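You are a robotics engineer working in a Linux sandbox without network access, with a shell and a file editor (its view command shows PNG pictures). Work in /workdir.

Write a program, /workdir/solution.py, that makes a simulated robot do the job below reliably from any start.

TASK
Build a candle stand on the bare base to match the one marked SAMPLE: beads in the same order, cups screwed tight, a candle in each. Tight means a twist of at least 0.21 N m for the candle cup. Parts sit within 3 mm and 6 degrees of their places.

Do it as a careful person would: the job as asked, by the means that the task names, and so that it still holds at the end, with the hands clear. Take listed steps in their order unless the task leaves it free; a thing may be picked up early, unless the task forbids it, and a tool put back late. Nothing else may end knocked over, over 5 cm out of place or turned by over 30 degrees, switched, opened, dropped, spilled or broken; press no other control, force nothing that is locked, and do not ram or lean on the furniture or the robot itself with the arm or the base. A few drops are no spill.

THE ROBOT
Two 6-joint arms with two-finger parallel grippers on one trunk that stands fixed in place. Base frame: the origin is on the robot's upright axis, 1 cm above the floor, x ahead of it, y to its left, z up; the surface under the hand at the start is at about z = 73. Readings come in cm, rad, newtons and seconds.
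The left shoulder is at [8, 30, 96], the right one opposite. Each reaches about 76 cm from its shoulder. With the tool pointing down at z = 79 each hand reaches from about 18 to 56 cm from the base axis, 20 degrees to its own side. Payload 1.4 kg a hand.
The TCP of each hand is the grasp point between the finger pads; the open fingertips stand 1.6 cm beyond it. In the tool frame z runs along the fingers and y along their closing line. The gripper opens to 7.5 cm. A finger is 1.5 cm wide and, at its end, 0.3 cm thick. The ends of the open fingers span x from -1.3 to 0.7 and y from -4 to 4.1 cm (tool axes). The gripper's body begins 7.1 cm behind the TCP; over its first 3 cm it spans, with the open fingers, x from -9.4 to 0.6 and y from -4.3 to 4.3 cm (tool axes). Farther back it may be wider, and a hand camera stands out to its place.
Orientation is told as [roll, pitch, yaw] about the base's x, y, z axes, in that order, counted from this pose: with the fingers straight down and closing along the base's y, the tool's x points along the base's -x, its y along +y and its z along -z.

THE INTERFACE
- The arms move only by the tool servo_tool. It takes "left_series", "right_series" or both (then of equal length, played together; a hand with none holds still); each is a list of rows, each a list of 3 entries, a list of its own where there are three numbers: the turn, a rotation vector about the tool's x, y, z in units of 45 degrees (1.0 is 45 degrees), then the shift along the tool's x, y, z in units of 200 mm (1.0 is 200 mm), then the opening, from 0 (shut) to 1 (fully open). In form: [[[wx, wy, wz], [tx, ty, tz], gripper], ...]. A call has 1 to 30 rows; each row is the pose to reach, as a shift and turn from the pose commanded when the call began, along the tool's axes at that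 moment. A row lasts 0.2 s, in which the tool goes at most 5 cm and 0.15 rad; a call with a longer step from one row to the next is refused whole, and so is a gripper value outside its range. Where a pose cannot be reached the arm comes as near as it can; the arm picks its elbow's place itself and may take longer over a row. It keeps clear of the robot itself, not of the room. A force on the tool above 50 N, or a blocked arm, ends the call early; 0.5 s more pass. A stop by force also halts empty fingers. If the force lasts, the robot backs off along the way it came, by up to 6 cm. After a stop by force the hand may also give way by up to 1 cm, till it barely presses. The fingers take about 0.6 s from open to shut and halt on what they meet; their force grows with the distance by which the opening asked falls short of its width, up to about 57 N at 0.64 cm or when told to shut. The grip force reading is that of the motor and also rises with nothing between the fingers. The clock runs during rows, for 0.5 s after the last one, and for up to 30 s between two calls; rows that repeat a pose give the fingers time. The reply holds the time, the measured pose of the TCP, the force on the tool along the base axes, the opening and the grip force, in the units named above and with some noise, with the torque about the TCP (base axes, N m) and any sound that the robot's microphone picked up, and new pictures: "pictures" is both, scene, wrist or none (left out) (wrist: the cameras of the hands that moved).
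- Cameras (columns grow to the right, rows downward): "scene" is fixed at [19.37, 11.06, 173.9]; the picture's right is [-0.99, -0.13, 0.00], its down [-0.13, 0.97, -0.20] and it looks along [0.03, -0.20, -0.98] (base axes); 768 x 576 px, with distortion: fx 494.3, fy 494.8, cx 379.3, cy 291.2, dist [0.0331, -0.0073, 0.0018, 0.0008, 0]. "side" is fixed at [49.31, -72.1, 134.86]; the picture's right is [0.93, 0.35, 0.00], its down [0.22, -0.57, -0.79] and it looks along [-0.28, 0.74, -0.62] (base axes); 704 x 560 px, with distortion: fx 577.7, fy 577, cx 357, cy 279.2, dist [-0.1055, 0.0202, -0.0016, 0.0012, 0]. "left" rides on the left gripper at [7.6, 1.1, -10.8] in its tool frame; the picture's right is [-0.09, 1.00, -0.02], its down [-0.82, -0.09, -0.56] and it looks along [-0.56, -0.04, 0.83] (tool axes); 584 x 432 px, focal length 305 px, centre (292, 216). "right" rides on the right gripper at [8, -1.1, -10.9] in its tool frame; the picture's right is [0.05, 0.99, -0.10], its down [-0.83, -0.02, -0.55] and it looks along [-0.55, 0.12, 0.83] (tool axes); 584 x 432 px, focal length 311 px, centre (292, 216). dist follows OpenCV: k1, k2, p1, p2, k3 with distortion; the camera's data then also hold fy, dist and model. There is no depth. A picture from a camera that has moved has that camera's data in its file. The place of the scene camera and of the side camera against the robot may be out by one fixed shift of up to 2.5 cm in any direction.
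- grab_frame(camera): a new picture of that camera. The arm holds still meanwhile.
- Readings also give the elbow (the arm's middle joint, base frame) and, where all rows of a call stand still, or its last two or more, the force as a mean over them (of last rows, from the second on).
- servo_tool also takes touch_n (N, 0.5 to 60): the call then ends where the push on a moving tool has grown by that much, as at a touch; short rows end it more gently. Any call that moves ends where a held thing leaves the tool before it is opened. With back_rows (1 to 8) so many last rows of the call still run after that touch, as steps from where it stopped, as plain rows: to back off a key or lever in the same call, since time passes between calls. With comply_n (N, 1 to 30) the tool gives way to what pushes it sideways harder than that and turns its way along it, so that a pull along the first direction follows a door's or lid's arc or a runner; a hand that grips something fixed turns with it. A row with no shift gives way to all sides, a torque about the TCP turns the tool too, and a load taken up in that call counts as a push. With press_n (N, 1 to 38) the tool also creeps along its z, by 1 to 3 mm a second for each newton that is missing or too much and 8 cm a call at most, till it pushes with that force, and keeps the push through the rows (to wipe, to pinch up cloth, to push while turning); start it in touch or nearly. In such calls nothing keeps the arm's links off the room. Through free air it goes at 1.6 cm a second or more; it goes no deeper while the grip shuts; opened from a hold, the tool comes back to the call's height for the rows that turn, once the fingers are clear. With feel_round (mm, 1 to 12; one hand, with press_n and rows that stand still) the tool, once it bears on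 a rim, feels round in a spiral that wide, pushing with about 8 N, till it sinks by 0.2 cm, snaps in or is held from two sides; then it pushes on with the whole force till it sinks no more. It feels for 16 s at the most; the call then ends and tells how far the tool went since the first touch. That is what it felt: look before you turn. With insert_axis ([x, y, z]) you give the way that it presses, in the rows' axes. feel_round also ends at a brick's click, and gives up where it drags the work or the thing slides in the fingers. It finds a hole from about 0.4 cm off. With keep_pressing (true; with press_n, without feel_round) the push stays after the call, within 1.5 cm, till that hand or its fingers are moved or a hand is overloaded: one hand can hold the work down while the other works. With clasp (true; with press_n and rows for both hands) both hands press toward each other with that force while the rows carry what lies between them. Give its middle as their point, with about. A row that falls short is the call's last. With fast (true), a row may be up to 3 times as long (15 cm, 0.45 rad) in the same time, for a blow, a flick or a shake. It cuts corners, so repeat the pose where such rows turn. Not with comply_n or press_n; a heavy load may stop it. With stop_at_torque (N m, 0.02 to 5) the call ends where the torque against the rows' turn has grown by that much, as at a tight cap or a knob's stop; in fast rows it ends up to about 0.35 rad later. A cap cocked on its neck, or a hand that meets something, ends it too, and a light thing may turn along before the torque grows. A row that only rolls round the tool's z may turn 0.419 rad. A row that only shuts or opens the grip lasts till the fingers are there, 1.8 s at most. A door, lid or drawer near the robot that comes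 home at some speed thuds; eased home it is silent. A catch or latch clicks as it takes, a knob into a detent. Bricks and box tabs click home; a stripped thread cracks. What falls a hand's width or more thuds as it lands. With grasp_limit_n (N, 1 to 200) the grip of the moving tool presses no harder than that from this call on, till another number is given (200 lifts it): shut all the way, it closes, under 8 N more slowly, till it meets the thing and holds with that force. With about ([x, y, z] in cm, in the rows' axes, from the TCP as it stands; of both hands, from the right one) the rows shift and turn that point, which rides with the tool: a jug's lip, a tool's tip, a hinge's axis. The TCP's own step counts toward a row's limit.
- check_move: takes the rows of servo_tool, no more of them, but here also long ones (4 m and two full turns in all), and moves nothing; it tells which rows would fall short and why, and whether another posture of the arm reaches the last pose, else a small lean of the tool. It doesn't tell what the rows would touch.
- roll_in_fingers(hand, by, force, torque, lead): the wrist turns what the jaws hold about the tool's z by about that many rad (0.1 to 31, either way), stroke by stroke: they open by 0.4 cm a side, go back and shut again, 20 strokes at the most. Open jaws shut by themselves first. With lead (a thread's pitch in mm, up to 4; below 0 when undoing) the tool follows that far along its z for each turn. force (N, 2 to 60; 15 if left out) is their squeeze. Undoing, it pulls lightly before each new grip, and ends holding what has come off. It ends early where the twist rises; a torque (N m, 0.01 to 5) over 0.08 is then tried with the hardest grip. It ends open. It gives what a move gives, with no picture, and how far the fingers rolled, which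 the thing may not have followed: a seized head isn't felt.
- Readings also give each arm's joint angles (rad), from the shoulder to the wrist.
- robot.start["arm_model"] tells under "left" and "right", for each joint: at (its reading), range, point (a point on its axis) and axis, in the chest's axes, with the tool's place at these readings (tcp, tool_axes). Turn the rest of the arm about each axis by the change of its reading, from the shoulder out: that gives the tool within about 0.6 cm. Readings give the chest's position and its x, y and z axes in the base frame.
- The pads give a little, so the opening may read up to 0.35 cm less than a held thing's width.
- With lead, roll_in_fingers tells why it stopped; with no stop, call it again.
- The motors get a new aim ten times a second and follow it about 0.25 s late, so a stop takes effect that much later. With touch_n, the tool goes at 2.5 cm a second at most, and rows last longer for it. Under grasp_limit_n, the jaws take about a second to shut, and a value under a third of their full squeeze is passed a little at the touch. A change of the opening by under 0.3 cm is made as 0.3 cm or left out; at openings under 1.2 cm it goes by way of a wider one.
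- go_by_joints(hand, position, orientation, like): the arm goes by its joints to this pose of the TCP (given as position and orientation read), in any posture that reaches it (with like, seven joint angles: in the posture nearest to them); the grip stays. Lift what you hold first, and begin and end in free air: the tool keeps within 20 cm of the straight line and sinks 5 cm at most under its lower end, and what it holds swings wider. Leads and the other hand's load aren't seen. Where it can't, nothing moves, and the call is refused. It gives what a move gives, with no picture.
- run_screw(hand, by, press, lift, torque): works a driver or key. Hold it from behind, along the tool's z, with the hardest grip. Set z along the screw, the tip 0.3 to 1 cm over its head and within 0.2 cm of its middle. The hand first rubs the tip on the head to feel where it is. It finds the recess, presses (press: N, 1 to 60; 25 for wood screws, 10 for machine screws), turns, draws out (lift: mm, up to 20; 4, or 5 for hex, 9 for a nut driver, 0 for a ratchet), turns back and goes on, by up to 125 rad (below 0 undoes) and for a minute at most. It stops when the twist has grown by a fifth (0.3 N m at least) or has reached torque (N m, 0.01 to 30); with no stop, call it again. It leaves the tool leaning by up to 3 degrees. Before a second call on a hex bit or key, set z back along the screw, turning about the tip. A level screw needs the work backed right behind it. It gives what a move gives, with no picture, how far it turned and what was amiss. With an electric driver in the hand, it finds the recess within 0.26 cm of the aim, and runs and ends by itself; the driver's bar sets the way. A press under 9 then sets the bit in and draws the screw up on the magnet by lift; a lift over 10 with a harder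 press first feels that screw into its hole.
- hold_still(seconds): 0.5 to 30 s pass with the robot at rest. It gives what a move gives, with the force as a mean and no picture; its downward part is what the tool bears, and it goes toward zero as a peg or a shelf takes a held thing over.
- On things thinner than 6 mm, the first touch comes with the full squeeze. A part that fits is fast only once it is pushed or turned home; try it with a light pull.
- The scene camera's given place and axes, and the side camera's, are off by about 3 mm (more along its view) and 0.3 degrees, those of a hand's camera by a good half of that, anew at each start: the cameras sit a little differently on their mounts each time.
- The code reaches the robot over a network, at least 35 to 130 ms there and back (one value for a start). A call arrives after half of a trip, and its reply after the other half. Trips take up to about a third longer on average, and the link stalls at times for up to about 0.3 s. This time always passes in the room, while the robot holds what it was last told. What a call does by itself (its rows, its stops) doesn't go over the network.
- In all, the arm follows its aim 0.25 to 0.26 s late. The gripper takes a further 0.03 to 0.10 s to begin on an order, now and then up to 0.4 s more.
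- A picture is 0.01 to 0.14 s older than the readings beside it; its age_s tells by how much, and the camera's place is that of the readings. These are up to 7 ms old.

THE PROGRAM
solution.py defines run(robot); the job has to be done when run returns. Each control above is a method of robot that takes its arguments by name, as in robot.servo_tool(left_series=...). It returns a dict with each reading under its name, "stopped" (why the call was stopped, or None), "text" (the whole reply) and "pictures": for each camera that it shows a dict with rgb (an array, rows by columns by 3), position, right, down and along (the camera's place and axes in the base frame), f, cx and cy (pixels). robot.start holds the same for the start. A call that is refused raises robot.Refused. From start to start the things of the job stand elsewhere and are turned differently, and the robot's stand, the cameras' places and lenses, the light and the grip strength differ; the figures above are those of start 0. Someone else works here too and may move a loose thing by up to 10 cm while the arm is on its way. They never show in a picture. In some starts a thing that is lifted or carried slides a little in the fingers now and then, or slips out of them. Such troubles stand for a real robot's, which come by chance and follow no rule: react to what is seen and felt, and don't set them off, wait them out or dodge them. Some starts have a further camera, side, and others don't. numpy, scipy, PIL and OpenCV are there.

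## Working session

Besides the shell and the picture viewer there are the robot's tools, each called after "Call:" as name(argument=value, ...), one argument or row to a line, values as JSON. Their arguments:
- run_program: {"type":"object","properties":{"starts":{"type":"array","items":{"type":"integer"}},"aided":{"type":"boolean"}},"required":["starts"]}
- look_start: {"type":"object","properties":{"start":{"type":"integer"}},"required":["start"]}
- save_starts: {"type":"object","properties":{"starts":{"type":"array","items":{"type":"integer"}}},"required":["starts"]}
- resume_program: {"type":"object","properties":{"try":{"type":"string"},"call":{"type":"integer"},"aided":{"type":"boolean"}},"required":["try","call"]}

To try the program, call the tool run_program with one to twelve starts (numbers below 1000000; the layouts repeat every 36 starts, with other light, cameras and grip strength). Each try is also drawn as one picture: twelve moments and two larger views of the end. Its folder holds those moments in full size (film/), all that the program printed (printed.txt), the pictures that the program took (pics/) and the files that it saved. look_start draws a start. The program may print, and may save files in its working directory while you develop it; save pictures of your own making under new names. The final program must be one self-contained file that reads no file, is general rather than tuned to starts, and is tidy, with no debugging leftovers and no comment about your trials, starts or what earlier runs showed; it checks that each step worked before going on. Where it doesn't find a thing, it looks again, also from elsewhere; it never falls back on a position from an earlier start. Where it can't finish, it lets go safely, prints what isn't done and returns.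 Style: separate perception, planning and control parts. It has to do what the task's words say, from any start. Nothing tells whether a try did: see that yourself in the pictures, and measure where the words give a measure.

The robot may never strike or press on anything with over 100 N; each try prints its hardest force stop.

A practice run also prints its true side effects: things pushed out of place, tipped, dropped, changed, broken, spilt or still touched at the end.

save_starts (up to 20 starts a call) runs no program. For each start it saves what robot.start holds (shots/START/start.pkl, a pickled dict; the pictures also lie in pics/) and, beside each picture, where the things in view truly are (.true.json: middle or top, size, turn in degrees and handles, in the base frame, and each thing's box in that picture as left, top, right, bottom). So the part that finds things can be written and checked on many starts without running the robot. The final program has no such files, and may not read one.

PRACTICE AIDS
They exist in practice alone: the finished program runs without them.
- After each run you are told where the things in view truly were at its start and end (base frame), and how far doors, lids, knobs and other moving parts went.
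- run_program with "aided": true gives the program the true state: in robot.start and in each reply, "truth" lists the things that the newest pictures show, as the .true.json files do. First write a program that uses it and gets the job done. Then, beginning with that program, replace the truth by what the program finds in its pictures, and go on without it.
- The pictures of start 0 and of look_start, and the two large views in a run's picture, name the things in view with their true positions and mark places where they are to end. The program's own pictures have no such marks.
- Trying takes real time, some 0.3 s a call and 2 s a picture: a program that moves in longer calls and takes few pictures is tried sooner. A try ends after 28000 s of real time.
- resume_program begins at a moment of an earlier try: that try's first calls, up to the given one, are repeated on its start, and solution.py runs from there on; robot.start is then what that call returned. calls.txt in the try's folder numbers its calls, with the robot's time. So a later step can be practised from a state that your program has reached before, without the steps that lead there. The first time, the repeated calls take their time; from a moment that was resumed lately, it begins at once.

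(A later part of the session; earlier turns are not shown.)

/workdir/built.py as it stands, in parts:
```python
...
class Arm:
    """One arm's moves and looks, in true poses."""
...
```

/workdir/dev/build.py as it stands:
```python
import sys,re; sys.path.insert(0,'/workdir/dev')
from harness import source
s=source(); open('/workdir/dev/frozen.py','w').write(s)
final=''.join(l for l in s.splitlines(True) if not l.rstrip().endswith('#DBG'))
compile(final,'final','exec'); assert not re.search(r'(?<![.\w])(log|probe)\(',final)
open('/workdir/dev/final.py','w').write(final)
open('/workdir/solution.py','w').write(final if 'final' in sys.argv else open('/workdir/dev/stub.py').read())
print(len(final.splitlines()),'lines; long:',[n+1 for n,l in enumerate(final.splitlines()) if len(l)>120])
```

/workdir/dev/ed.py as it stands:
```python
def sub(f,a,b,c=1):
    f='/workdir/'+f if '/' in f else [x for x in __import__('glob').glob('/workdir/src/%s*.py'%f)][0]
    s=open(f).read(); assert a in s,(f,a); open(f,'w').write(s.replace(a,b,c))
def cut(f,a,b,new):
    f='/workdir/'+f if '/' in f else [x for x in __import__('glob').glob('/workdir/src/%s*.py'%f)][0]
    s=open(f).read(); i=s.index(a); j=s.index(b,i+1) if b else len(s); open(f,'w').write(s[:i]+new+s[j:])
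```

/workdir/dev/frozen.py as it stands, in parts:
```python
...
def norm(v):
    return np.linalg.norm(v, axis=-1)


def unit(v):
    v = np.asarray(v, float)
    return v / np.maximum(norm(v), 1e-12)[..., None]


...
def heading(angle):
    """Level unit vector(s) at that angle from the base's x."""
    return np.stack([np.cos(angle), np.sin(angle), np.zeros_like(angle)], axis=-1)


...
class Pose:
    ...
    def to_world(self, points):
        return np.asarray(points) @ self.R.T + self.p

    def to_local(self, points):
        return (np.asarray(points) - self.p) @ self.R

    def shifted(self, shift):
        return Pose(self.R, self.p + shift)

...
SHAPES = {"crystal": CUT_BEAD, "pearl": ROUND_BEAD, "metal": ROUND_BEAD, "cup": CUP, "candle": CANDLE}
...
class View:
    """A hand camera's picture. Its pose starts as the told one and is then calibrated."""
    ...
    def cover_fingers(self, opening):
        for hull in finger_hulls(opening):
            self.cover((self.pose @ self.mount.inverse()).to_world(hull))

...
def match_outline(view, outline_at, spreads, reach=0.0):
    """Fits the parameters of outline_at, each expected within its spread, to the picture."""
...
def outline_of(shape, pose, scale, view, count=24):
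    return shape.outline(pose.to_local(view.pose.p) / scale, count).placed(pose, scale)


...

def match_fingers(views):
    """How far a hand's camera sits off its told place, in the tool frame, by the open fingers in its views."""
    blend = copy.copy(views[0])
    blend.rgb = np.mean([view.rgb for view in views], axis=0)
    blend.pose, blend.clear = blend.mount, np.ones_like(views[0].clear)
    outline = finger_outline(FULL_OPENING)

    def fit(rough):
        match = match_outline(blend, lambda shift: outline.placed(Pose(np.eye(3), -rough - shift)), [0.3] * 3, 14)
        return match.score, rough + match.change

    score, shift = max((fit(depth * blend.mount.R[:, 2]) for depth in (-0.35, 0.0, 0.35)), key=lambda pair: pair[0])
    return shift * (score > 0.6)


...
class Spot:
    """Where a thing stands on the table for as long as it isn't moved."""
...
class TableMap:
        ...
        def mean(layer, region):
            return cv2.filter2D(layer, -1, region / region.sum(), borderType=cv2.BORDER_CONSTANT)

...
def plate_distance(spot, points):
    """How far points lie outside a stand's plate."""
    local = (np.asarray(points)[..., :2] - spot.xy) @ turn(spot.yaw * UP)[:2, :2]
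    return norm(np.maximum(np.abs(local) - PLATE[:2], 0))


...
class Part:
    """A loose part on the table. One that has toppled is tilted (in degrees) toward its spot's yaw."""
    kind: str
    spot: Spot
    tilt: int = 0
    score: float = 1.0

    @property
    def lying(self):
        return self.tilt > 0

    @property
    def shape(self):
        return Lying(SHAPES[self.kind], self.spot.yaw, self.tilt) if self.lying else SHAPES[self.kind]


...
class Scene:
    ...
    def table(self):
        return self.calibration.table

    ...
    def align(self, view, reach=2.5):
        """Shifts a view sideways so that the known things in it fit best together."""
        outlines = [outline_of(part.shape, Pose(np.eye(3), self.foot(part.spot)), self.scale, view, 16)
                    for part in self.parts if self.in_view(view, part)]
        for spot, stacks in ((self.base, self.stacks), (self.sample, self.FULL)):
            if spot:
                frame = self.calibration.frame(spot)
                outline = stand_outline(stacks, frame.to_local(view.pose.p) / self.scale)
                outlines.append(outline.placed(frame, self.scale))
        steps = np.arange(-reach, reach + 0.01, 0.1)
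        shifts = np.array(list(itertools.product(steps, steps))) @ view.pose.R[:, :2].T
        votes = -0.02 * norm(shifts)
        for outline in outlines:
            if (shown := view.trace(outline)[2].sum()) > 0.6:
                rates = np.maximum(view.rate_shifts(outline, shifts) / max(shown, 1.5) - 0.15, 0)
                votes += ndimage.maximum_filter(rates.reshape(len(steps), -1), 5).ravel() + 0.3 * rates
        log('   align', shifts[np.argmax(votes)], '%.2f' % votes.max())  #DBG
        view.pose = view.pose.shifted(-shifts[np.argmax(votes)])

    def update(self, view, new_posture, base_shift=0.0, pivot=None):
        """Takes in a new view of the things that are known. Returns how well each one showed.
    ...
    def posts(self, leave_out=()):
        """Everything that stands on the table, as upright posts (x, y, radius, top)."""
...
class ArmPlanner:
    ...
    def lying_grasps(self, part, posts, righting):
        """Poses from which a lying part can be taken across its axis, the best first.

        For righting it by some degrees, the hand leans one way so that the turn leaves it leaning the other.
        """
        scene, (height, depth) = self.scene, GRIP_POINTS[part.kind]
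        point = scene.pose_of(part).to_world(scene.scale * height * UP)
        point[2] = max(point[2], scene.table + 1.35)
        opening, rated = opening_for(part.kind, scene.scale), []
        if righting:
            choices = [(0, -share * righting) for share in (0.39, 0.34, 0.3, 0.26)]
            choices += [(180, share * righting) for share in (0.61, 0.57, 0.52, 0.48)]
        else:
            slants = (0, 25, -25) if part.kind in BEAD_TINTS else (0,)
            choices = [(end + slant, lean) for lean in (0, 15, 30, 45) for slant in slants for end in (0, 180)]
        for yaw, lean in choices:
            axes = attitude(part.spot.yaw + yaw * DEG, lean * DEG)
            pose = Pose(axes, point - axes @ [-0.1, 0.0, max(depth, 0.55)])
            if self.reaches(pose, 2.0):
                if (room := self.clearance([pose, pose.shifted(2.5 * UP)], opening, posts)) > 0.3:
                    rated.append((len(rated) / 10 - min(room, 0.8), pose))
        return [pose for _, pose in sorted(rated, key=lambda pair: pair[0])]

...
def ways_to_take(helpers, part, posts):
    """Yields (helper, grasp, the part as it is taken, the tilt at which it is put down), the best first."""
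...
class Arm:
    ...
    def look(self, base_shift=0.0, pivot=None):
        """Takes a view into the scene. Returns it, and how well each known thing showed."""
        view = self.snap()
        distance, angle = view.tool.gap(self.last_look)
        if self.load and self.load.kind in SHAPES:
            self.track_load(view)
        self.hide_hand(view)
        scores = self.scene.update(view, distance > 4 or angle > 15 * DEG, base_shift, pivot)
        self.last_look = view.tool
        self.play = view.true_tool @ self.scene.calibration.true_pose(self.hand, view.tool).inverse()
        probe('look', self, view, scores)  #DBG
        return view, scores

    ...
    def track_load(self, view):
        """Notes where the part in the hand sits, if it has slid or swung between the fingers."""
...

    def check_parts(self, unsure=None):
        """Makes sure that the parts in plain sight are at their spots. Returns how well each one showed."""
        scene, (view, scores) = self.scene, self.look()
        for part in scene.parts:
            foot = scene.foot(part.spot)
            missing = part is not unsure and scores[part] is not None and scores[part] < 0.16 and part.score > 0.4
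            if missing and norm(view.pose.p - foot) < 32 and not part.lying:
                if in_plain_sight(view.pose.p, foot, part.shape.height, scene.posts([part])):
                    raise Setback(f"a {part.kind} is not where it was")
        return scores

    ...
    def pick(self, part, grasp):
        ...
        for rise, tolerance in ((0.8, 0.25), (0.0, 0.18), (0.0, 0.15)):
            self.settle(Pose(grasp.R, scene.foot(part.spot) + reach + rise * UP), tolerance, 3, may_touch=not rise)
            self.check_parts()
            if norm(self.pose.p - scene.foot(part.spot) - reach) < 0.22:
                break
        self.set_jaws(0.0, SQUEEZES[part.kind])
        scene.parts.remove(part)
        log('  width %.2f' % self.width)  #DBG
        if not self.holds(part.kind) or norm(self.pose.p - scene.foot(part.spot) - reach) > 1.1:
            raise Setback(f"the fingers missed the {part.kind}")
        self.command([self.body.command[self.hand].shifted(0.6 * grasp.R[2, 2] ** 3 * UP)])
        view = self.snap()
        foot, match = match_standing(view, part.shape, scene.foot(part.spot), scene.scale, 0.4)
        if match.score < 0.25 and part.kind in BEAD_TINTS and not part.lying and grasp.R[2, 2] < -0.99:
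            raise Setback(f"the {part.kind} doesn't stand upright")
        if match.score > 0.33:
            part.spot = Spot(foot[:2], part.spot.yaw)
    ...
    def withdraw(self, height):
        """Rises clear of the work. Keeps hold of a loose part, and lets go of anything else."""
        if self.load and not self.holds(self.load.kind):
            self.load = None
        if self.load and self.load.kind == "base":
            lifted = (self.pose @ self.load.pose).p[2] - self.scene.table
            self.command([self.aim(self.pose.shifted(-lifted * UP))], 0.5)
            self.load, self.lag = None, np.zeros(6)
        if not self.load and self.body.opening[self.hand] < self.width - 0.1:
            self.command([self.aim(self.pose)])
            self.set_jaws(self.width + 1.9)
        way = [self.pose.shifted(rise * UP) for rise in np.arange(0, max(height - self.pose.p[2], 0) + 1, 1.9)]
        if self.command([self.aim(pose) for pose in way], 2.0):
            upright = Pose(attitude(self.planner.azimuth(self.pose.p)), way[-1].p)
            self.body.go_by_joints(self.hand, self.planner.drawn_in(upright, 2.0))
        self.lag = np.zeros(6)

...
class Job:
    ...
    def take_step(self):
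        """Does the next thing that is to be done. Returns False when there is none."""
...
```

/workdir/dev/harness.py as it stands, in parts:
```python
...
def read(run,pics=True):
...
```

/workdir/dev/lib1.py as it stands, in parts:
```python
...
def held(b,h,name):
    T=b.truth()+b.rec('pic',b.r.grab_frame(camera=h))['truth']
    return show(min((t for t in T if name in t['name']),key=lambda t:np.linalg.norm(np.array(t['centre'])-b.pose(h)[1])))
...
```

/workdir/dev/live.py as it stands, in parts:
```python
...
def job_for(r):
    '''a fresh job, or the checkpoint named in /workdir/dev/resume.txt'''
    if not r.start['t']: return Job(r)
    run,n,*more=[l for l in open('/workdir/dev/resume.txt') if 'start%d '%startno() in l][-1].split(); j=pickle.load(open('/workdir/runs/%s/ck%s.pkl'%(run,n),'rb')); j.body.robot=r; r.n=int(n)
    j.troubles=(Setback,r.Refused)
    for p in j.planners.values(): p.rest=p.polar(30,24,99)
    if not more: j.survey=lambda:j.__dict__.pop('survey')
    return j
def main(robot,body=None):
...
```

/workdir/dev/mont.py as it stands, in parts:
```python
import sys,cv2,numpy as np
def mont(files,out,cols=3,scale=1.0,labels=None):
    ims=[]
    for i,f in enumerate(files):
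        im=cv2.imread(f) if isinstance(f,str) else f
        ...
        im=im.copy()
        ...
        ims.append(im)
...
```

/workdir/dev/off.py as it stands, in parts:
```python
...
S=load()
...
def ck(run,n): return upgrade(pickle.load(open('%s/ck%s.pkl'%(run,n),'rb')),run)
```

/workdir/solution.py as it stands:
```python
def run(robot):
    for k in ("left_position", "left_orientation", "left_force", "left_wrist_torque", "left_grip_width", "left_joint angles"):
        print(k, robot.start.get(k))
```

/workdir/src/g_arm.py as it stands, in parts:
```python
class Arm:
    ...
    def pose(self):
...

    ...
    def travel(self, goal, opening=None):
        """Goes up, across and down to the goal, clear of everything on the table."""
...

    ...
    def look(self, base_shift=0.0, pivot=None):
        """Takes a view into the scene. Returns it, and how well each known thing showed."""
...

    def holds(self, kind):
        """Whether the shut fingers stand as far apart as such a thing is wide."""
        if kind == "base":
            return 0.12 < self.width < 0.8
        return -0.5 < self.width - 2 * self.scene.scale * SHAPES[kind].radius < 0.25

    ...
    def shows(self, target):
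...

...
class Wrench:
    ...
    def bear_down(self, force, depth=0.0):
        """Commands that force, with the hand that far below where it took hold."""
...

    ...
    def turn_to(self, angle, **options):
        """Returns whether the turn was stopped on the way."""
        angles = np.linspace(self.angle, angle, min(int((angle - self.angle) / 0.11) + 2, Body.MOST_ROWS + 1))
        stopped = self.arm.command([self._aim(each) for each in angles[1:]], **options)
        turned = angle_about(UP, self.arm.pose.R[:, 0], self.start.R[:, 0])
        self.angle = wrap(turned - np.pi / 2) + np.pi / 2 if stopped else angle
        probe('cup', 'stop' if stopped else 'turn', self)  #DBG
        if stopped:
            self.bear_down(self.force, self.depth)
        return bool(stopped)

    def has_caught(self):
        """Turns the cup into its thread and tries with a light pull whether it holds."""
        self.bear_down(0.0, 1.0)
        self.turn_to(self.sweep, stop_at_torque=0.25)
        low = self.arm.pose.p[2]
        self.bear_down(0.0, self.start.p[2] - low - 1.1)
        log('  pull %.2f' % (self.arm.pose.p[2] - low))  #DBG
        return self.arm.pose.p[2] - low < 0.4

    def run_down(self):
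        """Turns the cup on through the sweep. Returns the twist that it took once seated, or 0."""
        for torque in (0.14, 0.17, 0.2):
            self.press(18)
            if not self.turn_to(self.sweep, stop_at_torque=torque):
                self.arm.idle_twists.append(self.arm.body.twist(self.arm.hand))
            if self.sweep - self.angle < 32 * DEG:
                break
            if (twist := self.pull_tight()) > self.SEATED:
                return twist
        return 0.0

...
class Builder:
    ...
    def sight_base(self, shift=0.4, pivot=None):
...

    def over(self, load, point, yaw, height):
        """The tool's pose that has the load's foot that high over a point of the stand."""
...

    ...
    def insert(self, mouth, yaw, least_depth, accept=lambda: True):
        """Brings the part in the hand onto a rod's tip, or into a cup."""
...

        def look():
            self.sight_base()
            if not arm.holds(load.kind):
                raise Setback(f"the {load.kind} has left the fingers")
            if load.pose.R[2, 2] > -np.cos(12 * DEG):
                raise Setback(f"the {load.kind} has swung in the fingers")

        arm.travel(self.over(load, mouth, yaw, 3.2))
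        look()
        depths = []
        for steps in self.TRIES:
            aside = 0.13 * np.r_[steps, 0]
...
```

```bash
cd /workdir && python3 - <<'EOF'
import sys; sys.path.insert(0,'dev')
from ed import *
sub('c_','''def match_fingers(views):''','''def match_size(view, shape, pose, scale):
    """The shift along the line of sight, in the tool frame, that gives a held shape the size that it shows."""
    sight = unit(view.mount.p - pose.to_world(0.8 * shape.height * UP))
    seeming = pose.shifted(-0.12 * sight)  # a part's edges show a little inside its outline
    match = match_outline(view, lambda shift: outline_of(shape, view.true_tool @ seeming.shifted(shift),
                                                         scale, view, 64), [0.3] * 3)
    return (match.change @ sight) * sight * (match.score > 0.35)


def match_fingers(views):''')
sub('g_','''    def holds(self, kind):''','''    def gauge_load(self, view):
        """Weighs how far off the part in the hand looks against how far off it stood on the table."""
        load = self.load
        shift = 0.65 * match_size(view, SHAPES[load.kind], load.pose, self.scene.scale)
        log('  gauged', shift)  #DBG
        load.pose = load.pose.shifted(shift)

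    def holds(self, kind):''')
sub('g_','''        def look():
            self.sight_base()
''','''        def look():
            view = self.sight_base()
''')
sub('g_','''has swung in the fingers")

        arm.travel(self.over(load, mouth, yaw, 3.2))
        look()
''','''has swung in the fingers")
            return view

        arm.travel(self.over(load, mouth, yaw, 3.2))
        arm.gauge_load(look())
''')
cut('g_','    def has_caught(self):','    def run_down(self):','''    def has_caught(self):
        """Turns the cup into its thread and tries with a light pull whether it holds. If not, turns it back."""
        self.bear_down(0.0, 1.0)
        self.turn_to(self.sweep, stop_at_torque=0.25)
        low = self.arm.pose
        self.bear_down(0.0, self.start.p[2] - low.p[2] - 1.1)
        way = self.arm.pose.to_world(low.to_local(self.axis)) - self.axis
        log('  pull %.2f %.2f' % (way[2], norm(way[:2])))  #DBG
        if way[2] < 0.4 and norm(way[:2]) < 0.6:
            return True
        self.bear_down(0.0)
        self.turn_to(0.0)
        return False

''')
sub('g_','min(int((angle - self.angle) / 0.11) + 2','min(int(abs(angle - self.angle) / 0.11) + 2')
EOF
cat dev/ed.py; grep -n "def has_caught" -A20 src/g_arm.py
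cat > dev/t86.py <<'EOF'
from off import *
S.log=lambda *a:None
rng=np.random.default_rng(1); res=collections.defaultdict(list)
for run,n in (('runs/033_start236',512),)+tuple((r,sorted(int(f.split('ck')[-1][:-4]) for f in glob.glob(r+'/ck*.pkl'))[14]) for r in ('runs/033_start229','runs/033_start233','runs/033_start235')):
    j=ck(run,n); sc=j.scene; sc.parts=[p for p in sc.parts if not p.lying]
    cells=sc.map.cells[sc.room>2]; d=plate_distance(sc.base,cells); cells=cells[(d>1.4)&(d<4)]
    for k in range(90):
        kind,tilt=(('cup',51),('pearl',90),('candle',90))[k%3]
        xy=cells[rng.integers(len(cells))]
        p=Part(kind,Spot(xy,rng.uniform(0,6.28)),tilt)
        if min([9]+[norm(q.spot.xy-xy) for q in sc.parts])<3.5: continue
        if kind=='candle' and min(plate_distance(sc.base,xy+s*2.5*heading(p.spot.yaw)[:2]) for s in (-1,1))<1.3: continue
        sc.parts.append(p)
        w=next(ways_to_take(list(j.planners.values()),p,sc.posts([p])),None); sc.parts.remove(p)
        res[kind].append(0 if w is None else 1 if w[3] else 2)
for k,v in res.items(): print(k,np.bincount(v,minlength=3))
EOF
time python3 dev/t86.py
```

```text
def sub(f,a,b,c=1):
    f='/workdir/'+f if '/' in f else [x for x in __import__('glob').glob('/workdir/src/%s*.py'%f)][0]
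    s=open(f).read(); assert a in s,(f,a); open(f,'w').write(s.replace(a,b,c))
def cut(f,a,b,new):
    f='/workdir/'+f if '/' in f else [x for x in __import__('glob').glob('/workdir/src/%s*.py'%f)][0]
    s=open(f).read(); i=s.index(a); j=s.index(b,i+1) if b else len(s); open(f,'w').write(s[:i]+new+s[j:])
311:    def has_caught(self):
312-        """Turns the cup into its thread and tries with a light pull whether it holds. If not, turns it back."""
313-        self.bear_down(0.0, 1.0)
314-        self.turn_to(self.sweep, stop_at_torque=0.25)
315-        low = self.arm.pose
316-        self.bear_down(0.0, self.start.p[2] - low.p[2] - 1.1)
317-        way = self.arm.pose.to_world(low.to_local(self.axis)) - self.axis
318-        log('  pull %.2f %.2f' % (way[2], norm(way[:2])))  #DBG
319-        if way[2] < 0.4 and norm(way[:2]) < 0.6:
320-            return True
321-        self.bear_down(0.0)
322-        self.turn_to(0.0)
323-        return False
324-
325-    def run_down(self):
326-        """Turns the cup on through the sweep. Returns the twist that it took once seated, or 0."""
327-        for torque in (0.14, 0.17, 0.2):
328-            self.press(18)
329-            if not self.turn_to(self.sweep, stop_at_torque=torque):
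330-                self.arm.idle_twists.append(self.arm.body.twist(self.arm.hand))
331-            if self.sweep - self.angle < 32 * DEG:
cup [67 15 28]
pearl [36 41 36]
candle [34 13  8]
real	0m24.586s
user	0m24.428s
sys	0m0.072s
```

```bash
cd /workdir && python3 - <<'EOF'
import sys; sys.path.insert(0,'dev')
from ed import *
sub('e_','''            slants = (0, 25, -25) if part.kind in BEAD_TINTS else (0,)
            choices = [(end + slant, lean) for lean in (0, 15, 30, 45) for slant in slants for end in (0, 180)]
''','''            slants = (0, 22, -22) if part.kind == "candle" else (0, 22, -22, 45, -45, 90, 68, -68)
            choices = [(end + slant, lean) for slant in slants for lean in (0, 8, 16, 30, 45) for end in (0, 180)]
''')
EOF
time python3 dev/t86.py
```

```text
cup [12 70 28]
pearl [11 66 36]
candle [28 19  8]
real	0m43.289s
user	0m43.340s
sys	0m0.059s
```

```bash
cd /workdir && python3 - <<'EOF'
import sys; sys.path.insert(0,'dev')
from ed import *
cut('g_','    def holds(self, kind):','    def check_parts','''    def holds(self, kind, askew=False):
        """Whether the shut fingers stand as far apart as such a thing is wide, or may be if taken askew."""
        if kind == "base":
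            return 0.12 < self.width < 0.8
        excess = self.width - 2 * self.scene.scale * SHAPES[kind].radius
        return -1.3 < excess < 0.6 if askew else -0.5 < excess < 0.25

''')
sub('g_','if not self.holds(part.kind) or','if not self.holds(part.kind, part.lying) or')
sub('g_','if self.load and not self.holds(self.load.kind):','if self.load and not self.holds(self.load.kind, askew=True):')
import glob,re,numpy as np
rows=[]
for f in sorted(glob.glob('runs/02[6-9]*/out.txt')+glob.glob('runs/03*/out.txt')):
    L=open(f).read().split('\n'); act=''; tb=None
    for i,l in enumerate(L):
        if l[:3] in('ADD','FET','BAS','SUR'): act=l[:28]+l[-8:]
        if l.startswith('  held'): act='held '+act
        if l.startswith('   align'):
            x=[float(v) for v in re.findall(r'-?\d+\.\d*',l)]; rows.append((np.linalg.norm(x[:3]).round(2),x[3],f[5:17],act,tb,L[i+1].strip()[:95]))
        if m:=re.search(r'tb (\S+)',l): tb=m.group(1)
print(len(rows),np.percentile([r[0] for r in rows],[50,90,99,99.5]))
for r in sorted(rows)[::-1][:22]: print(*r)
EOF
```

```text
2405 [0.14   0.23   0.5996 0.72  ]
2.5 0.36 026_start24/ held FETCH metal False False righ lean 52 73.17 look #313 base 0.19 n 2 play [-0.13  0.11  0.02] tb 73.17 sc 1.008
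2.05 0.74 033_start245 held FETCH crystal 0 0 right [71. lean 55 73.37 look #315 base 0.09 n 2 play [ 0.41 -0.25 -0.01] tb 73.80 sc 1.034
1.72 0.52 026_start23/ ADD 1 metal left [38.93 18.04] t 530 73.32 look #324 base 0.09 n 3 play [ 0.01 -0.07  0.02] tb 73.35 sc 0.992 met[39 18] 0.07
1.4 1.48 026_start23/ ADD 1 crystal left [57.43 268] t 437 74.37 look #268 base 0.45 n 3 play [-0.43  0.02 -0.36] tb 73.86 sc 0.986
1.22 1.19 030_start70/ ADD 0 pearl left [52.19  8.08] t 359 74.77 look #206 base 0.34 n 2 play [-0.34 -0.24 -0.05] tb 74.73 sc 0.980
1.06 1.64 028_start23/ ADD 1 crystal left [57.48 266] t 397 74.33 look #252 base 0.46 n 3 play [-0.24  0.02 -0.22] tb 74.06 sc 0.978
0.92 0.31 030_start70/ held FETCH pearl 0 0 left [60.91  lean 20 74.34 look #286 base None n 0 play [-0.03  0.1  -0.05] tb 74.58 sc 0.980
0.86 0.62 026_start26/ held FETCH candle False False rig lean 25 74.03 look #656 base 0.45 n 1 play [ 0.17 -0.07  0.07] tb 73.95 sc 1.033
0.82 2.05 026_start23/ ADD 1 pearl left [26.08 15.86] t 396 73.88 look #245 base 0.49 n 4 play [-0.09  0.2  -0.07] tb 74.00 sc 0.984
0.81 1.57 033_start235 FETCH candle 0 0 right [ 59. lean 25 73.57 look #731 base None n 1 play [ 0.02 -0.24 -0.02] tb 73.55 sc 0.997
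0.79 0.75 033_start237 held FETCH candle 0 0 right [ 73. lean 48 73.80 look #763 base 0.40 n 1 play [ 0.06 -0.07  0.01] tb 73.58 sc 1.025
0.76 1.52 033_start236 ADD 1 metal left [56.11 11.88] t 502 73.99 look #297 base None n 2 play [-0.04  0.23 -0.13] tb 73.85 sc 1.005
0.72 2.86 028_start34/ held ADD 0 pearl left [52.34  8.06] t 292 74.50 look #176 base 0.53 n 4 play [ 0.15  0.08 -0.  ] tb 74.50 sc 0.983
0.72 2.29 028_start34/ ADD 0 pearl left [52.34  8.06] t 292 74.71 look #166 base 0.61 n 3 play [-0.29 -0.28 -0.07] tb 74.63 sc 0.983
0.72 1.56 026_start19/ FETCH candle False False rig lean 25 73.18 look #780 base None n 1 play [-0.07 -0.18 -0.1 ] tb 73.18 sc 1.004
0.72 0.35 026_start20/ held ADD 0 cup left [31.78 19.26]6] t 565 73.32 look #421 base 0.45 n 1 play [-0.06  0.   -0.04] tb 73.32 sc 1.013
0.67 1.81 026_start23/ BASE left Spot(xy=array([50. lean 20 74.96 look #68 base 0.44 n 4 play [-0.13 -0.02 -0.08] tb 73.85 sc 0.984 met[65 -9] 0.29
0.64 1.19 030_start70/ FETCH pearl 0 0 left [60.91  lean 20 74.72 look #276 base None n 1 play [-0.03  0.09 -0.04] tb 74.37 sc 0.980
0.64 0.82 026_start23/ ADD 1 metal left [38.93 18.04] t 530 73.35 look #326 base 0.07 n 5 play [-0.04  0.1  -0.06] tb 73.36 sc 0.993 cup[43 17] 0.10 cup[30 11] 0
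0.64 0.51 030_start70/ ADD 0 pearl left [52.19  8.08] t 359 74.73 look #208 base 0.49 n 2 play [-0.16 -0.27  0.04] tb 74.76 sc 0.980 pea[52  8] 0.13
0.63 3.01 030_start70/ held ADD 0 pearl left [50.78 25.37] t 515 74.72 look #302 base 0.45 n 3 play [ 0.1  -0.08  0.09] tb 74.86 sc 0.980
0.63 1.03 029_start31/ FETCH candle 0 0 right [ 55.] lean 0 74.57 look #854 base None n 1 play [-0.03  0.07 -0.04] tb 74.54 sc 1.014
```

```bash
cd /workdir && python3 - <<'EOF'
import sys; sys.path.insert(0,'dev')
from ed import *
sub('d2_','votes = -0.02 * norm(shifts)','votes = -0.12 * norm(shifts) ** 2')
EOF
python3 dev/build.py; echo "033_start236 512" >> dev/resume.txt; cat dev/stub.py
```

```text
2388 lines; long: []
import sys; sys.path.insert(0,'/workdir/dev')
import live
def run(robot): live.main(robot)
```

Call:
resume_program(
  try="033_start236",
  call=512,
  aided=true,
)

```text
start 236: the program ran to its end; ended at 1568 s after 356 calls; force stops 0; side effects: none; picture: runs/036_start236/film.png
truly, at the start (base frame, cm): bare stand base middle [54.7, -10.0, 79.3], turned -113.0 degrees; crystal bead middle [62.1, -24.6, 74.9], turned 131.0 degrees; pearl bead middle [47.1, 8.3, 74.9], turned 61.0 degrees; wax candle middle [50.7, -29.9, 77.2], turned -23.0 degrees; metal bead middle [57.0, 11.6, 74.9], turned 172.0 degrees; pearl bead middle [59.9, -34.8, 74.9], turned -54.0 degrees; crystal bead middle [34.3, 3.7, 74.9], turned -132.0 degrees; metal bead middle [51.9, 22.8, 74.9], turned -76.0 degrees; wax candle middle [41.4, -18.8, 77.2], turned 40.0 degrees; crystal bead middle [40.8, 18.9, 74.9], turned -177.0 degrees; pearl bead middle [41.0, 1.5, 74.9], turned -33.0 degrees; wax candle middle [41.7, -6.2, 77.2], turned -79.0 degrees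; candle cup middle [32.5, 19.2, 75.2], turned -23.0 degrees; candle cup middle [50.8, 2.3, 75.2], turned 15.0 degrees; candle cup middle [44.4, -26.2, 75.2], turned -78.0 degrees; earring box middle [39.6, 43.8, 74.7], turned -19.0 degrees
truly, at the end (base frame, cm): bare stand base middle [43.0, 29.7, 79.3], turned -171.0 degrees; crystal bead middle [43.0, 29.7, 80.9], turned 165.0 degrees; wax candle middle [43.0, 29.8, 88.6], turned 65.0 degrees; metal bead middle [43.0, 29.7, 83.0], turned -63.0 degrees; pearl bead middle [43.0, 29.7, 78.8], turned 139.0 degrees; crystal bead middle [51.4, 31.1, 76.7], turned -87.0 degrees; metal bead middle [43.0, 29.7, 76.7], turned -19.0 degrees; wax candle middle [51.3, 31.1, 84.3], turned 112.0 degrees; crystal bead middle [34.7, 28.3, 76.7], turned 140.0 degrees; pearl bead middle [34.7, 28.3, 78.8], turned -96.0 degrees; wax candle middle [34.7, 28.4, 84.3], turned 46.0 degrees; candle cup middle [34.7, 28.4, 81.1], turned -3.0 degrees; candle cup middle [51.4, 31.1, 81.1], turned -8.0 degrees; candle cup middle [43.0, 29.7, 85.4], turned -78.0 degrees; earring box middle [39.6, 43.8, 74.7], turned -19.0 degrees
truly, parts that move: pink mailer right front ear turns from 90 (shut) to 0 (open) degrees: -0 at the start, -0 to -0 on the way, -0 at the end
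Done: the stand matches the sample.
```

```bash
cd /workdir && grep -v "settle\|align\|cup #" runs/036_start236/out.txt | cut -c1-150 | head -60; echo "033_start236 405" >> dev/resume.txt;  echo "033_start245 299" >> dev/resume.txt
```

```text
step #512
FETCH cup 51 51 left [54.5  35.75] [50.   21.8  73.67] lean 8
   look #514 base 0.45 n 2 play [-0.02  0.09 -0.01] tb 73.59 sc 1.005
   look #516 base 0.38 n 2 play [ 0.05 -0.12  0.03] tb 73.74 sc 1.005
   look #518 base 0.35 n 2 play [ 0.03 -0.1   0.02] tb 73.74 sc 1.005
  width 3.67
   look #521 base None n 0 play [ 0.05 -0.17  0.03] tb 73.74 sc 1.005
  held [1.29 0.01 1.33] 0.41
   look #523 base 0.67 n 1 play [0.07 0.08 0.02] tb 73.91 sc 1.005
   look #529 base 0.64 n 2 play [-0.01 -0.07  0.02] tb 73.86 sc 1.005
step #529
FETCH cup 51 0 left [49.96 21.67] [48.8  20.6  73.86] lean 20
   look #531 base 0.69 n 2 play [-0.03 -0.11 -0.03] tb 73.85 sc 1.005
   look #533 base 0.72 n 2 play [-0.06 -0.11  0.  ] tb 73.86 sc 1.005
   look #535 base 0.77 n 2 play [-0.02 -0.09  0.02] tb 73.87 sc 1.005
  width 3.66
   look #538 base None n 0 play [-0.03 -0.16  0.05] tb 73.87 sc 1.005
  held [ 0.78 -0.07  1.87] 0.46
   look #540 base 0.42 n 1 play [-0.02  0.11 -0.05] tb 74.05 sc 1.005
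   look #546 base 0.39 n 2 play [-0.03  0.04 -0.05] tb 74.06 sc 1.005
step #546
ADD 2 cup left [48.21 20.69] t 935
   look #548 base 0.53 n 2 play [ 0.08 -0.11  0.01] tb 74.05 sc 1.005
   look #551 base 0.63 n 2 play [ 0.01 -0.09 -0.01] tb 74.06 sc 1.005
   look #553 base 0.65 n 2 play [ 0.01 -0.03 -0.01] tb 74.06 sc 1.005
  width 3.62
   look #556 base None n 0 play [ 0.01 -0.03  0.  ] tb 74.06 sc 1.005
  held [-0.14 -0.01  2.08] 0.48
   look #558 base 0.51 n 1 play [-0.02  0.01 -0.06] tb 74.07 sc 1.005
  gauged [ 0.  0. -0.]
   look #562 base 0.49 n 1 play [-0.01  0.01 -0.01] tb 74.07 sc 1.005
   poised [-0.03 -0.01 -0.5 ]
   look #564 base 0.51 n 1 play [-0.    0.    0.01] tb 74.07 sc 1.005
  peck cup [ 0.09 -0.02  0.4 ] [0.11 0.   0.38]
  pull 0.15 0.17
step #570
   look #571 base 0.42 n 1 play [-0.02 -0.   -0.06] tb 74.07 sc 1.005
  on cup 0.52
step #571
   look #574 base 0.49 n 1 play [-0.01  0.   -0.02] tb 74.07 sc 1.005
   look #582 base 0.45 n 1 play [-0.03  0.01 -0.05] tb 74.07 sc 1.005
   look #590 base 0.48 n 1 play [-0.03  0.01 -0.06] tb 74.07 sc 1.005
   look #599 base 0.50 n 1 play [-0.03  0.01 -0.05] tb 74.07 sc 1.005
   look #607 base 0.52 n 1 play [-0.02  0.   -0.03] tb 74.07 sc 1.005
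  #611 TEXT ['stopped in row 25 (left hand): the torque grew by the amount asked; the commanded pose is now the measured one']
  twist 0.43 friction 0.08
   look #623 base 0.46 n 1 play [-0.01  0.01 -0.02] tb 74.07 sc 1.005
step #623
FETCH cup 0 0 right [ 43.5  -26.41] [35.6   0.2  74.07] lean 0
   look #626 base None n 3 play [ 0.01 -0.05 -0.  ] tb 74.23 sc 1.005
   look #629 base None n 2 play [-0.01  0.06  0.01] tb 74.17 sc 1.005
   look #631 base None n 2 play [-0.01  0.04  0.  ] tb 74.13 sc 1.005
  width 3.60
   look #634 base None n 0 play [-0.02  0.04  0.01] tb 74.13 sc 1.005
  held [-0.11 -0.03  2.02] 0.50
   look #636 base None n 1 play [ 0.02 -0.03 -0.  ] tb 74.12 sc 1.005
   look #641 base None n 2 play [-0.03  0.03  0.  ] tb 74.12 sc 1.005
step #641
ADD 1 cup left [35.3   0.36] t 1144
   look #644 base None n 2 play [0.04 0.01 0.02] tb 74.10 sc 1.005
```

View /workdir/runs/036_start236/film.png

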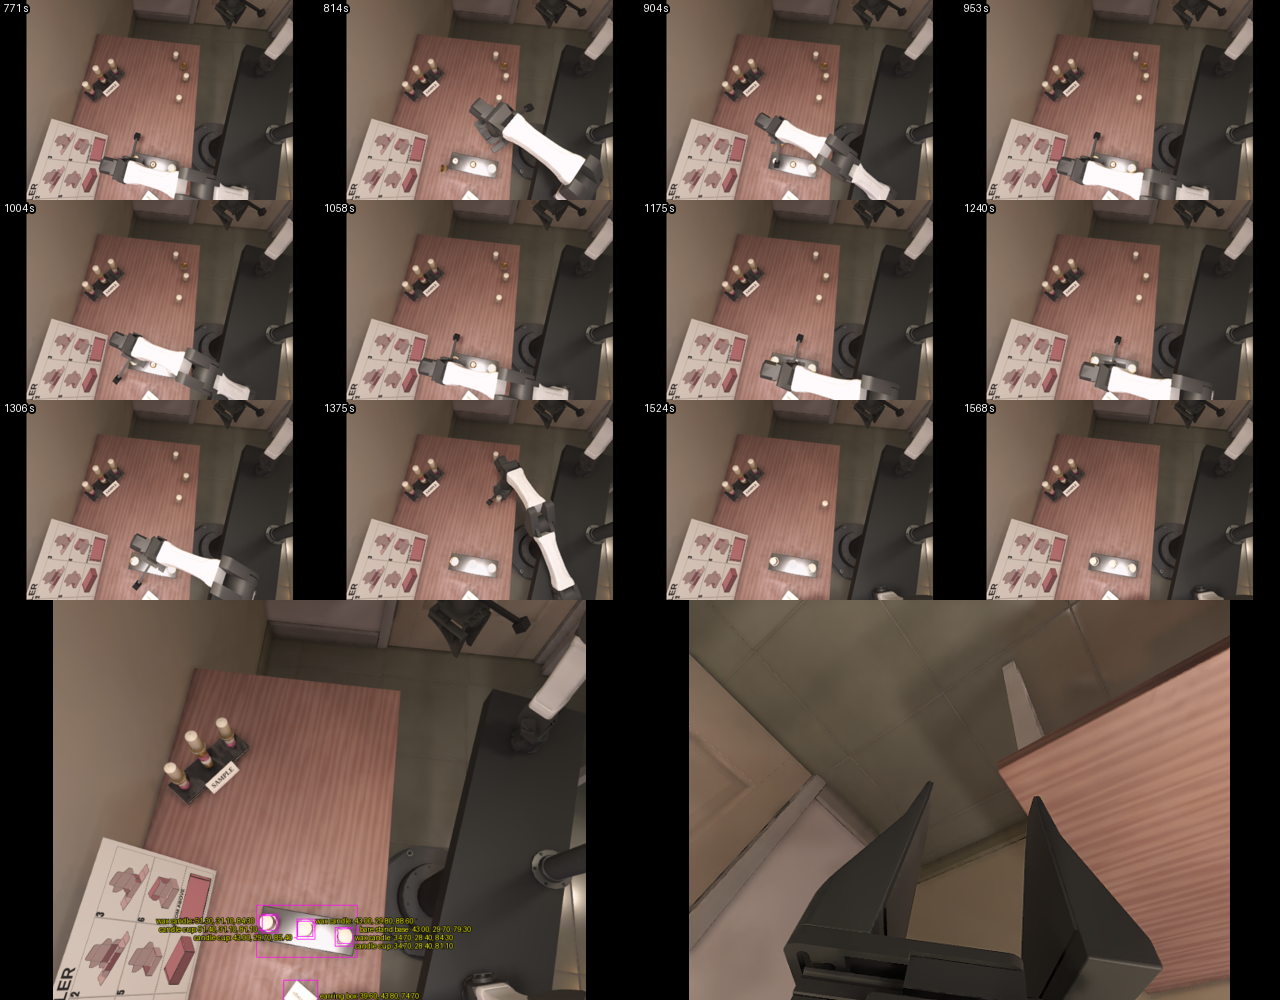

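```bash
cd /workdir && cat > solution.py <<'EOF'
import sys; sys.path.insert(0,'/workdir/dev')
import live
def body(r):
    live.S.Arm.gauge_load=lambda *a:None
    j=live.job_for(r); j.__dict__.pop('survey')
    for _ in range(2): j.take_step()
def run(robot): live.main(robot,body)
EOF
```

```text
(no output)
```

Call:
resume_program(
  try="033_start236",
  call=405,
  aided=true,
)

```text
start 236: the program ran to its end; ended at 762 s after 26 calls; force stops 0; side effects: the hand isn't clear of cs cup1; picture: runs/037_start236/film.png
truly, at the start (base frame, cm): bare stand base middle [54.7, -10.0, 79.3], turned -113.0 degrees; crystal bead middle [62.1, -24.6, 74.9], turned 131.0 degrees; pearl bead middle [47.1, 8.3, 74.9], turned 61.0 degrees; wax candle middle [50.7, -29.9, 77.2], turned -23.0 degrees; metal bead middle [57.0, 11.6, 74.9], turned 172.0 degrees; pearl bead middle [59.9, -34.8, 74.9], turned -54.0 degrees; crystal bead middle [34.3, 3.7, 74.9], turned -132.0 degrees; metal bead middle [51.9, 22.8, 74.9], turned -76.0 degrees; wax candle middle [41.4, -18.8, 77.2], turned 40.0 degrees; crystal bead middle [40.8, 18.9, 74.9], turned -177.0 degrees; pearl bead middle [41.0, 1.5, 74.9], turned -33.0 degrees; wax candle middle [41.7, -6.2, 77.2], turned -79.0 degrees; candle cup middle [32.5, 19.2, 75.2], turned -23.0 degrees; candle cup middle [50.8, 2.3, 75.2], turned 15.0 degrees; candle cup middle [44.4, -26.2, 75.2], turned -78.0 degrees; earring box middle [39.6, 43.8, 74.7], turned -19.0 degrees
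truly, at the end (base frame, cm): bare stand base middle [43.0, 29.6, 79.3], turned -173.0 degrees; crystal bead middle [43.0, 29.6, 80.9], turned 163.0 degrees; pearl bead middle [51.5, 30.8, 78.8], turned 90.0 degrees; wax candle middle [50.7, -29.9, 77.2], turned -23.0 degrees; metal bead middle [43.0, 29.7, 83.0], turned -64.0 degrees; pearl bead middle [43.0, 29.6, 78.8], turned 137.0 degrees; crystal bead middle [51.5, 30.7, 76.7], turned -88.0 degrees; metal bead middle [43.0, 29.6, 76.7], turned -21.0 degrees; wax candle middle [41.4, -18.8, 77.2], turned 40.0 degrees; crystal bead middle [34.7, 28.5, 76.7], turned 138.0 degrees; pearl bead middle [34.7, 28.5, 78.8], turned -98.0 degrees; wax candle middle [41.4, -5.6, 77.2], turned -57.0 degrees; candle cup middle [34.7, 28.6, 81.1], turned -6.0 degrees; candle cup middle [51.4, 30.7, 81.4], turned 38.0 degrees; candle cup middle [44.4, -26.2, 75.2], turned -78.0 degrees; earring box middle [39.6, 43.8, 74.7], turned -19.0 degrees
```

```bash
cd /workdir && grep -v "settle\|align\|look #" runs/037_start236/out.txt | cut -c1-150 | head -60; sed -i '/gauge_load/d' solution.py
```

```text
step #405
ADD 2 cup left [49.93  2.37] t 717
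  width 3.55
  held [-0.25  0.    2.03] 0.49
   poised [-0.02 -0.   -0.48]
  peck cup [-0.17 -0.03  0.75] [-0.16 -0.01  0.78]
   cup #426 turn 200 d 1.0 dz -0.19 [8.0, -0.7, 3.7] 0.09 T 81.4 39.0 0 [43.0, 29.6] -173.0 0
  pull 0.07 0.18
step #430
  on cup 0.50
END calls 431 t 762 real 71
```

Call:
resume_program(
  try="033_start236",
  call=405,
  aided=true,
)

```text
start 236: the program ran to its end; ended at 762 s after 26 calls; force stops 0; side effects: the hand isn't clear of cs cup1; picture: runs/038_start236/film.png
truly, at the start (base frame, cm): bare stand base middle [54.7, -10.0, 79.3], turned -113.0 degrees; crystal bead middle [62.1, -24.6, 74.9], turned 131.0 degrees; pearl bead middle [47.1, 8.3, 74.9], turned 61.0 degrees; wax candle middle [50.7, -29.9, 77.2], turned -23.0 degrees; metal bead middle [57.0, 11.6, 74.9], turned 172.0 degrees; pearl bead middle [59.9, -34.8, 74.9], turned -54.0 degrees; crystal bead middle [34.3, 3.7, 74.9], turned -132.0 degrees; metal bead middle [51.9, 22.8, 74.9], turned -76.0 degrees; wax candle middle [41.4, -18.8, 77.2], turned 40.0 degrees; crystal bead middle [40.8, 18.9, 74.9], turned -177.0 degrees; pearl bead middle [41.0, 1.5, 74.9], turned -33.0 degrees; wax candle middle [41.7, -6.2, 77.2], turned -79.0 degrees; candle cup middle [32.5, 19.2, 75.2], turned -23.0 degrees; candle cup middle [50.8, 2.3, 75.2], turned 15.0 degrees; candle cup middle [44.4, -26.2, 75.2], turned -78.0 degrees; earring box middle [39.6, 43.8, 74.7], turned -19.0 degrees
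truly, at the end (base frame, cm): bare stand base middle [43.0, 29.6, 79.3], turned -173.0 degrees; crystal bead middle [43.0, 29.6, 80.9], turned 163.0 degrees; pearl bead middle [51.5, 30.8, 78.8], turned 90.0 degrees; wax candle middle [50.7, -29.9, 77.2], turned -23.0 degrees; metal bead middle [43.0, 29.7, 83.0], turned -64.0 degrees; pearl bead middle [43.0, 29.6, 78.8], turned 137.0 degrees; crystal bead middle [51.5, 30.7, 76.7], turned -88.0 degrees; metal bead middle [43.0, 29.6, 76.7], turned -21.0 degrees; wax candle middle [41.4, -18.8, 77.2], turned 40.0 degrees; crystal bead middle [34.7, 28.5, 76.7], turned 138.0 degrees; pearl bead middle [34.7, 28.5, 78.8], turned -98.0 degrees; wax candle middle [41.4, -5.6, 77.2], turned -57.0 degrees; candle cup middle [34.7, 28.6, 81.1], turned -6.0 degrees; candle cup middle [51.4, 30.7, 81.4], turned 38.0 degrees; candle cup middle [44.4, -26.2, 75.2], turned -78.0 degrees; earring box middle [39.6, 43.8, 74.7], turned -19.0 degrees
```

```bash
cd /workdir && grep -v "settle\|align\|look #" runs/038_start236/out.txt | cut -c1-150 | head -60
```

```text
step #405
ADD 2 cup left [49.93  2.37] t 717
  width 3.57
  held [-0.14  0.01  2.  ] 0.53
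  gauged [ 0.  0. -0.]
   poised [ 0.01  0.   -0.43]
  peck cup [-0.15 -0.03  0.8 ] [-0.16 -0.02  0.87]
   cup #426 turn 200 d 1.0 dz -0.14 [4.1, -1.1, 5.1] 0.05 T 81.4 39.0 0 [43.0, 29.6] -173.0 0
  pull 0.15 0.18
step #430
  on cup 0.50
END calls 431 t 762 real 72
```

```bash
cd /workdir && python3 - <<'EOF'
import sys; sys.path.insert(0,'dev')
from ed import *
cut('g_','    def gauge_load(self, view):','    def holds(self','''    def gauge_load(self, view):
        """Weighs how far off the part in the hand looks against how far off it stood on the table."""
        view.cover_fingers(self.width)
        load = self.load
        shift = 0.65 * match_size(view, SHAPES[load.kind], load.pose, self.scene.scale)
        log('  gauged', shift)  #DBG
        load.pose, load.gauged = load.pose.shifted(shift), True

''')
sub('g_','''            self.track_load(view)
''','''            self.track_load(view)
            if not self.load.gauged:
                self.gauge_load(view)
''')
sub('g_','''        def look():
            view = self.sight_base()
''','''        def look():
            self.sight_base()
''')
sub('g_','''has swung in the fingers")
            return view

        arm.travel(self.over(load, mouth, yaw, 3.2))
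        arm.gauge_load(look())
''','''has swung in the fingers")

        arm.travel(self.over(load, mouth, yaw, 3.2))
        look()
''')
sub('e_','''    kind: str
    pose: Pose

    def laid''','''    kind: str
    pose: Pose
    gauged: bool = False  # whether its size in a picture has gone into that pose

    def laid''')
EOF
python3 dev/build.py; cat > solution.py <<'EOF'
import sys; sys.path.insert(0,'/workdir/dev')
import live
import numpy as np
def body(r):
    j=live.job_for(r); j.__dict__.pop('survey')
    B=live.S.Builder; B.TRIES=((4,0),(0,4.5))+B.TRIES; ins=B.insert
    B.insert=lambda s,m,y,d,a:ins(s,m,y,-.3,a)
    for _ in range(2): j.take_step()
def run(robot): live.main(robot,body)
EOF
```

```text
2391 lines; long: []
```

Call:
resume_program(
  try="033_start236",
  call=405,
  aided=true,
)

```text
start 236: the program ran to its end; ended at 830 s after 59 calls; force stops 0; side effects: the hand isn't clear of cs cup1; picture: runs/039_start236/film.png
truly, at the start (base frame, cm): bare stand base middle [54.7, -10.0, 79.3], turned -113.0 degrees; crystal bead middle [62.1, -24.6, 74.9], turned 131.0 degrees; pearl bead middle [47.1, 8.3, 74.9], turned 61.0 degrees; wax candle middle [50.7, -29.9, 77.2], turned -23.0 degrees; metal bead middle [57.0, 11.6, 74.9], turned 172.0 degrees; pearl bead middle [59.9, -34.8, 74.9], turned -54.0 degrees; crystal bead middle [34.3, 3.7, 74.9], turned -132.0 degrees; metal bead middle [51.9, 22.8, 74.9], turned -76.0 degrees; wax candle middle [41.4, -18.8, 77.2], turned 40.0 degrees; crystal bead middle [40.8, 18.9, 74.9], turned -177.0 degrees; pearl bead middle [41.0, 1.5, 74.9], turned -33.0 degrees; wax candle middle [41.7, -6.2, 77.2], turned -79.0 degrees; candle cup middle [32.5, 19.2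, 75.2], turned -23.0 degrees; candle cup middle [50.8, 2.3, 75.2], turned 15.0 degrees; candle cup middle [44.4, -26.2, 75.2], turned -78.0 degrees; earring box middle [39.6, 43.8, 74.7], turned -19.0 degrees
truly, at the end (base frame, cm): bare stand base middle [43.0, 29.7, 79.3], turned -173.0 degrees; crystal bead middle [43.0, 29.6, 80.9], turned 163.0 degrees; pearl bead middle [51.5, 30.8, 78.8], turned 90.0 degrees; wax candle middle [50.7, -29.9, 77.2], turned -23.0 degrees; metal bead middle [43.0, 29.7, 83.0], turned -64.0 degrees; pearl bead middle [43.0, 29.6, 78.8], turned 137.0 degrees; crystal bead middle [51.5, 30.7, 76.7], turned -88.0 degrees; metal bead middle [43.0, 29.6, 76.7], turned -21.0 degrees; wax candle middle [41.4, -18.8, 77.2], turned 40.0 degrees; crystal bead middle [34.7, 28.5, 76.7], turned 138.0 degrees; pearl bead middle [34.7, 28.6, 78.8], turned -98.0 degrees; wax candle middle [41.4, -5.6, 77.2], turned -57.0 degrees; candle cup middle [34.7, 28.6, 81.1], turned -6.0 degrees; candle cup middle [51.4, 30.7, 81.4], turned 37.0 degrees; candle cup middle [44.4, -26.2, 75.2], turned -78.0 degrees; earring box middle [39.6, 43.8, 74.7], turned -19.0 degrees
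```

```bash
cd /workdir && grep -v "settle\|align\|look #" runs/039_start236/out.txt | cut -c1-150 | head -60
```

```text
step #405
ADD 2 cup left [49.93  2.37] t 717
  width 3.55
  held [-0.24  0.01  2.01] 0.50
  gauged [ 0.16  0.01 -0.19]
   poised [ 0.47 -0.08 -0.51]
   poised [ 0.52 -0.02 -0.56]
  peck cup [0.52 0.   0.32] [ 0.6  -0.01  0.26]
   cup #431 turn 200 d 1.0 dz -0.06 [-1.7, 0.1, 4.5] 0.06 T 81.8 38.0 0 [43.0, 29.7] -173.0 0
  pull 0.48 0.67
   cup #434 turn 0 d 0.0 dz 0.09 [8.8, -0.2, 1.4] -0.03 T 81.8 -123.0 1 [43.0, 29.7] -173.0 0
   poised [-0.16  0.58 -0.47]
   poised [-0.08  0.53 -0.51]
   poised [-0.01  0.6  -0.31]
  peck cup [-0.03  0.48  0.38] [-0.06  0.5   0.35]
   cup #449 turn 200 d 1.0 dz -0.00 [-2.9, 0.0, 6.7] 0.05 T 81.8 38.0 1 [43.0, 29.7] -173.0 0
  pull 0.24 0.77
   cup #452 turn 0 d 0.0 dz 0.09 [7.0, 1.7, 0.1] -0.06 T 81.8 -123.0 1 [43.0, 29.7] -173.0 0
   poised [-0.02 -0.   -0.46]
  peck cup [-0.06  0.    0.68] [-0.1   0.01  0.71]
   cup #459 turn 200 d 1.0 dz -0.17 [7.8, -1.9, 6.4] 0.06 T 81.4 38.0 0 [43.0, 29.7] -173.0 0
  pull 0.13 0.18
step #463
  on cup 0.48
END calls 464 t 829 real 211
```

```bash
cd /workdir && cat > dev/t87.py <<'EOF'
from off import *
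R=[r for r in pickle.load(open('/tmp/held.pkl','rb')) if not r['slid']][::2]
def mk(d):
    v=View.__new__(View); v.__dict__.update(d); v.cover_fingers(v.width); return v
def ms(view,shape,pose,scale,starts,spread):
    sight = unit(view.mount.p - pose.to_world(0.8 * shape.height * UP))
    def fit(rough):
        seeming = pose.shifted((rough-0.12) * sight)
        m = match_outline(view, lambda shift: outline_of(shape, view.true_tool @ seeming.shifted(shift),scale, view, 64), [spread] * 3)
        return m.score, (rough+m.change@sight)
    return max(map(fit,starts))[1]*sight
out=collections.defaultdict(list)
for r in R:
    v=mk(r['views'][1]); l=v.d['load']; sh=SHAPES[l.kind]; sight=unit(v.mount.p-l.pose.to_world(.8*sh.height*UP))
    e0=r['err']+.32*(l.kind=='candle')-.03
    for off in (-.7,0,.7):
        p=l.pose.shifted(off*sight)
        for nm,a in (('one',((0,),.3)),('three',((-.55,0,.55),.4))):
            s=ms(v,sh,p,v.d['scale'],*a)
            out[nm,off,'cup' if l.kind=='cup' else 'rest'].append((e0-off*sight[2],-s[2]))
for k,x in sorted(out.items()):
    e,s=np.array(x).T
    print(k,*['| %s %.2f %.3f %.2f'%(nm,y.mean(),y.std(),abs(y).max()) for nm,y in (('full',e+s),('.65',e+.65*s),('soft',e+s-np.clip(.4*s,-.08,.08)))])
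EOF
time python3 dev/t87.py
```

```text
('one', -0.7, 'cup') | full -0.13 0.097 0.46 | .65 -0.28 0.088 0.54 | soft -0.21 0.097 0.52
('one', -0.7, 'rest') | full -0.05 0.094 0.37 | .65 -0.22 0.082 0.47 | soft -0.13 0.094 0.45
('one', 0, 'cup') | full -0.02 0.093 0.26 | .65 -0.02 0.087 0.28 | soft -0.02 0.086 0.28
('one', 0, 'rest') | full 0.01 0.088 0.29 | .65 0.01 0.079 0.23 | soft 0.01 0.079 0.22
('one', 0.7, 'cup') | full 0.04 0.088 0.21 | .65 0.21 0.083 0.35 | soft 0.12 0.088 0.29
('one', 0.7, 'rest') | full 0.06 0.086 0.23 | .65 0.23 0.079 0.42 | soft 0.14 0.086 0.31
('three', -0.7, 'cup') | full -0.05 0.113 0.49 | .65 -0.23 0.096 0.53 | soft -0.13 0.111 0.54
('three', -0.7, 'rest') | full -0.02 0.097 0.38 | .65 -0.20 0.083 0.48 | soft -0.10 0.097 0.46
('three', 0, 'cup') | full -0.01 0.108 0.41 | .65 -0.01 0.093 0.29 | soft -0.01 0.093 0.33
('three', 0, 'rest') | full 0.00 0.093 0.34 | .65 0.00 0.081 0.25 | soft 0.01 0.080 0.26
('three', 0.7, 'cup') | full 0.01 0.089 0.23 | .65 0.19 0.082 0.34 | soft 0.09 0.089 0.28
('three', 0.7, 'rest') | full 0.02 0.091 0.30 | .65 0.21 0.080 0.39 | soft 0.10 0.091 0.32
real	0m28.350s
user	0m22.706s
sys	0m2.262s
```

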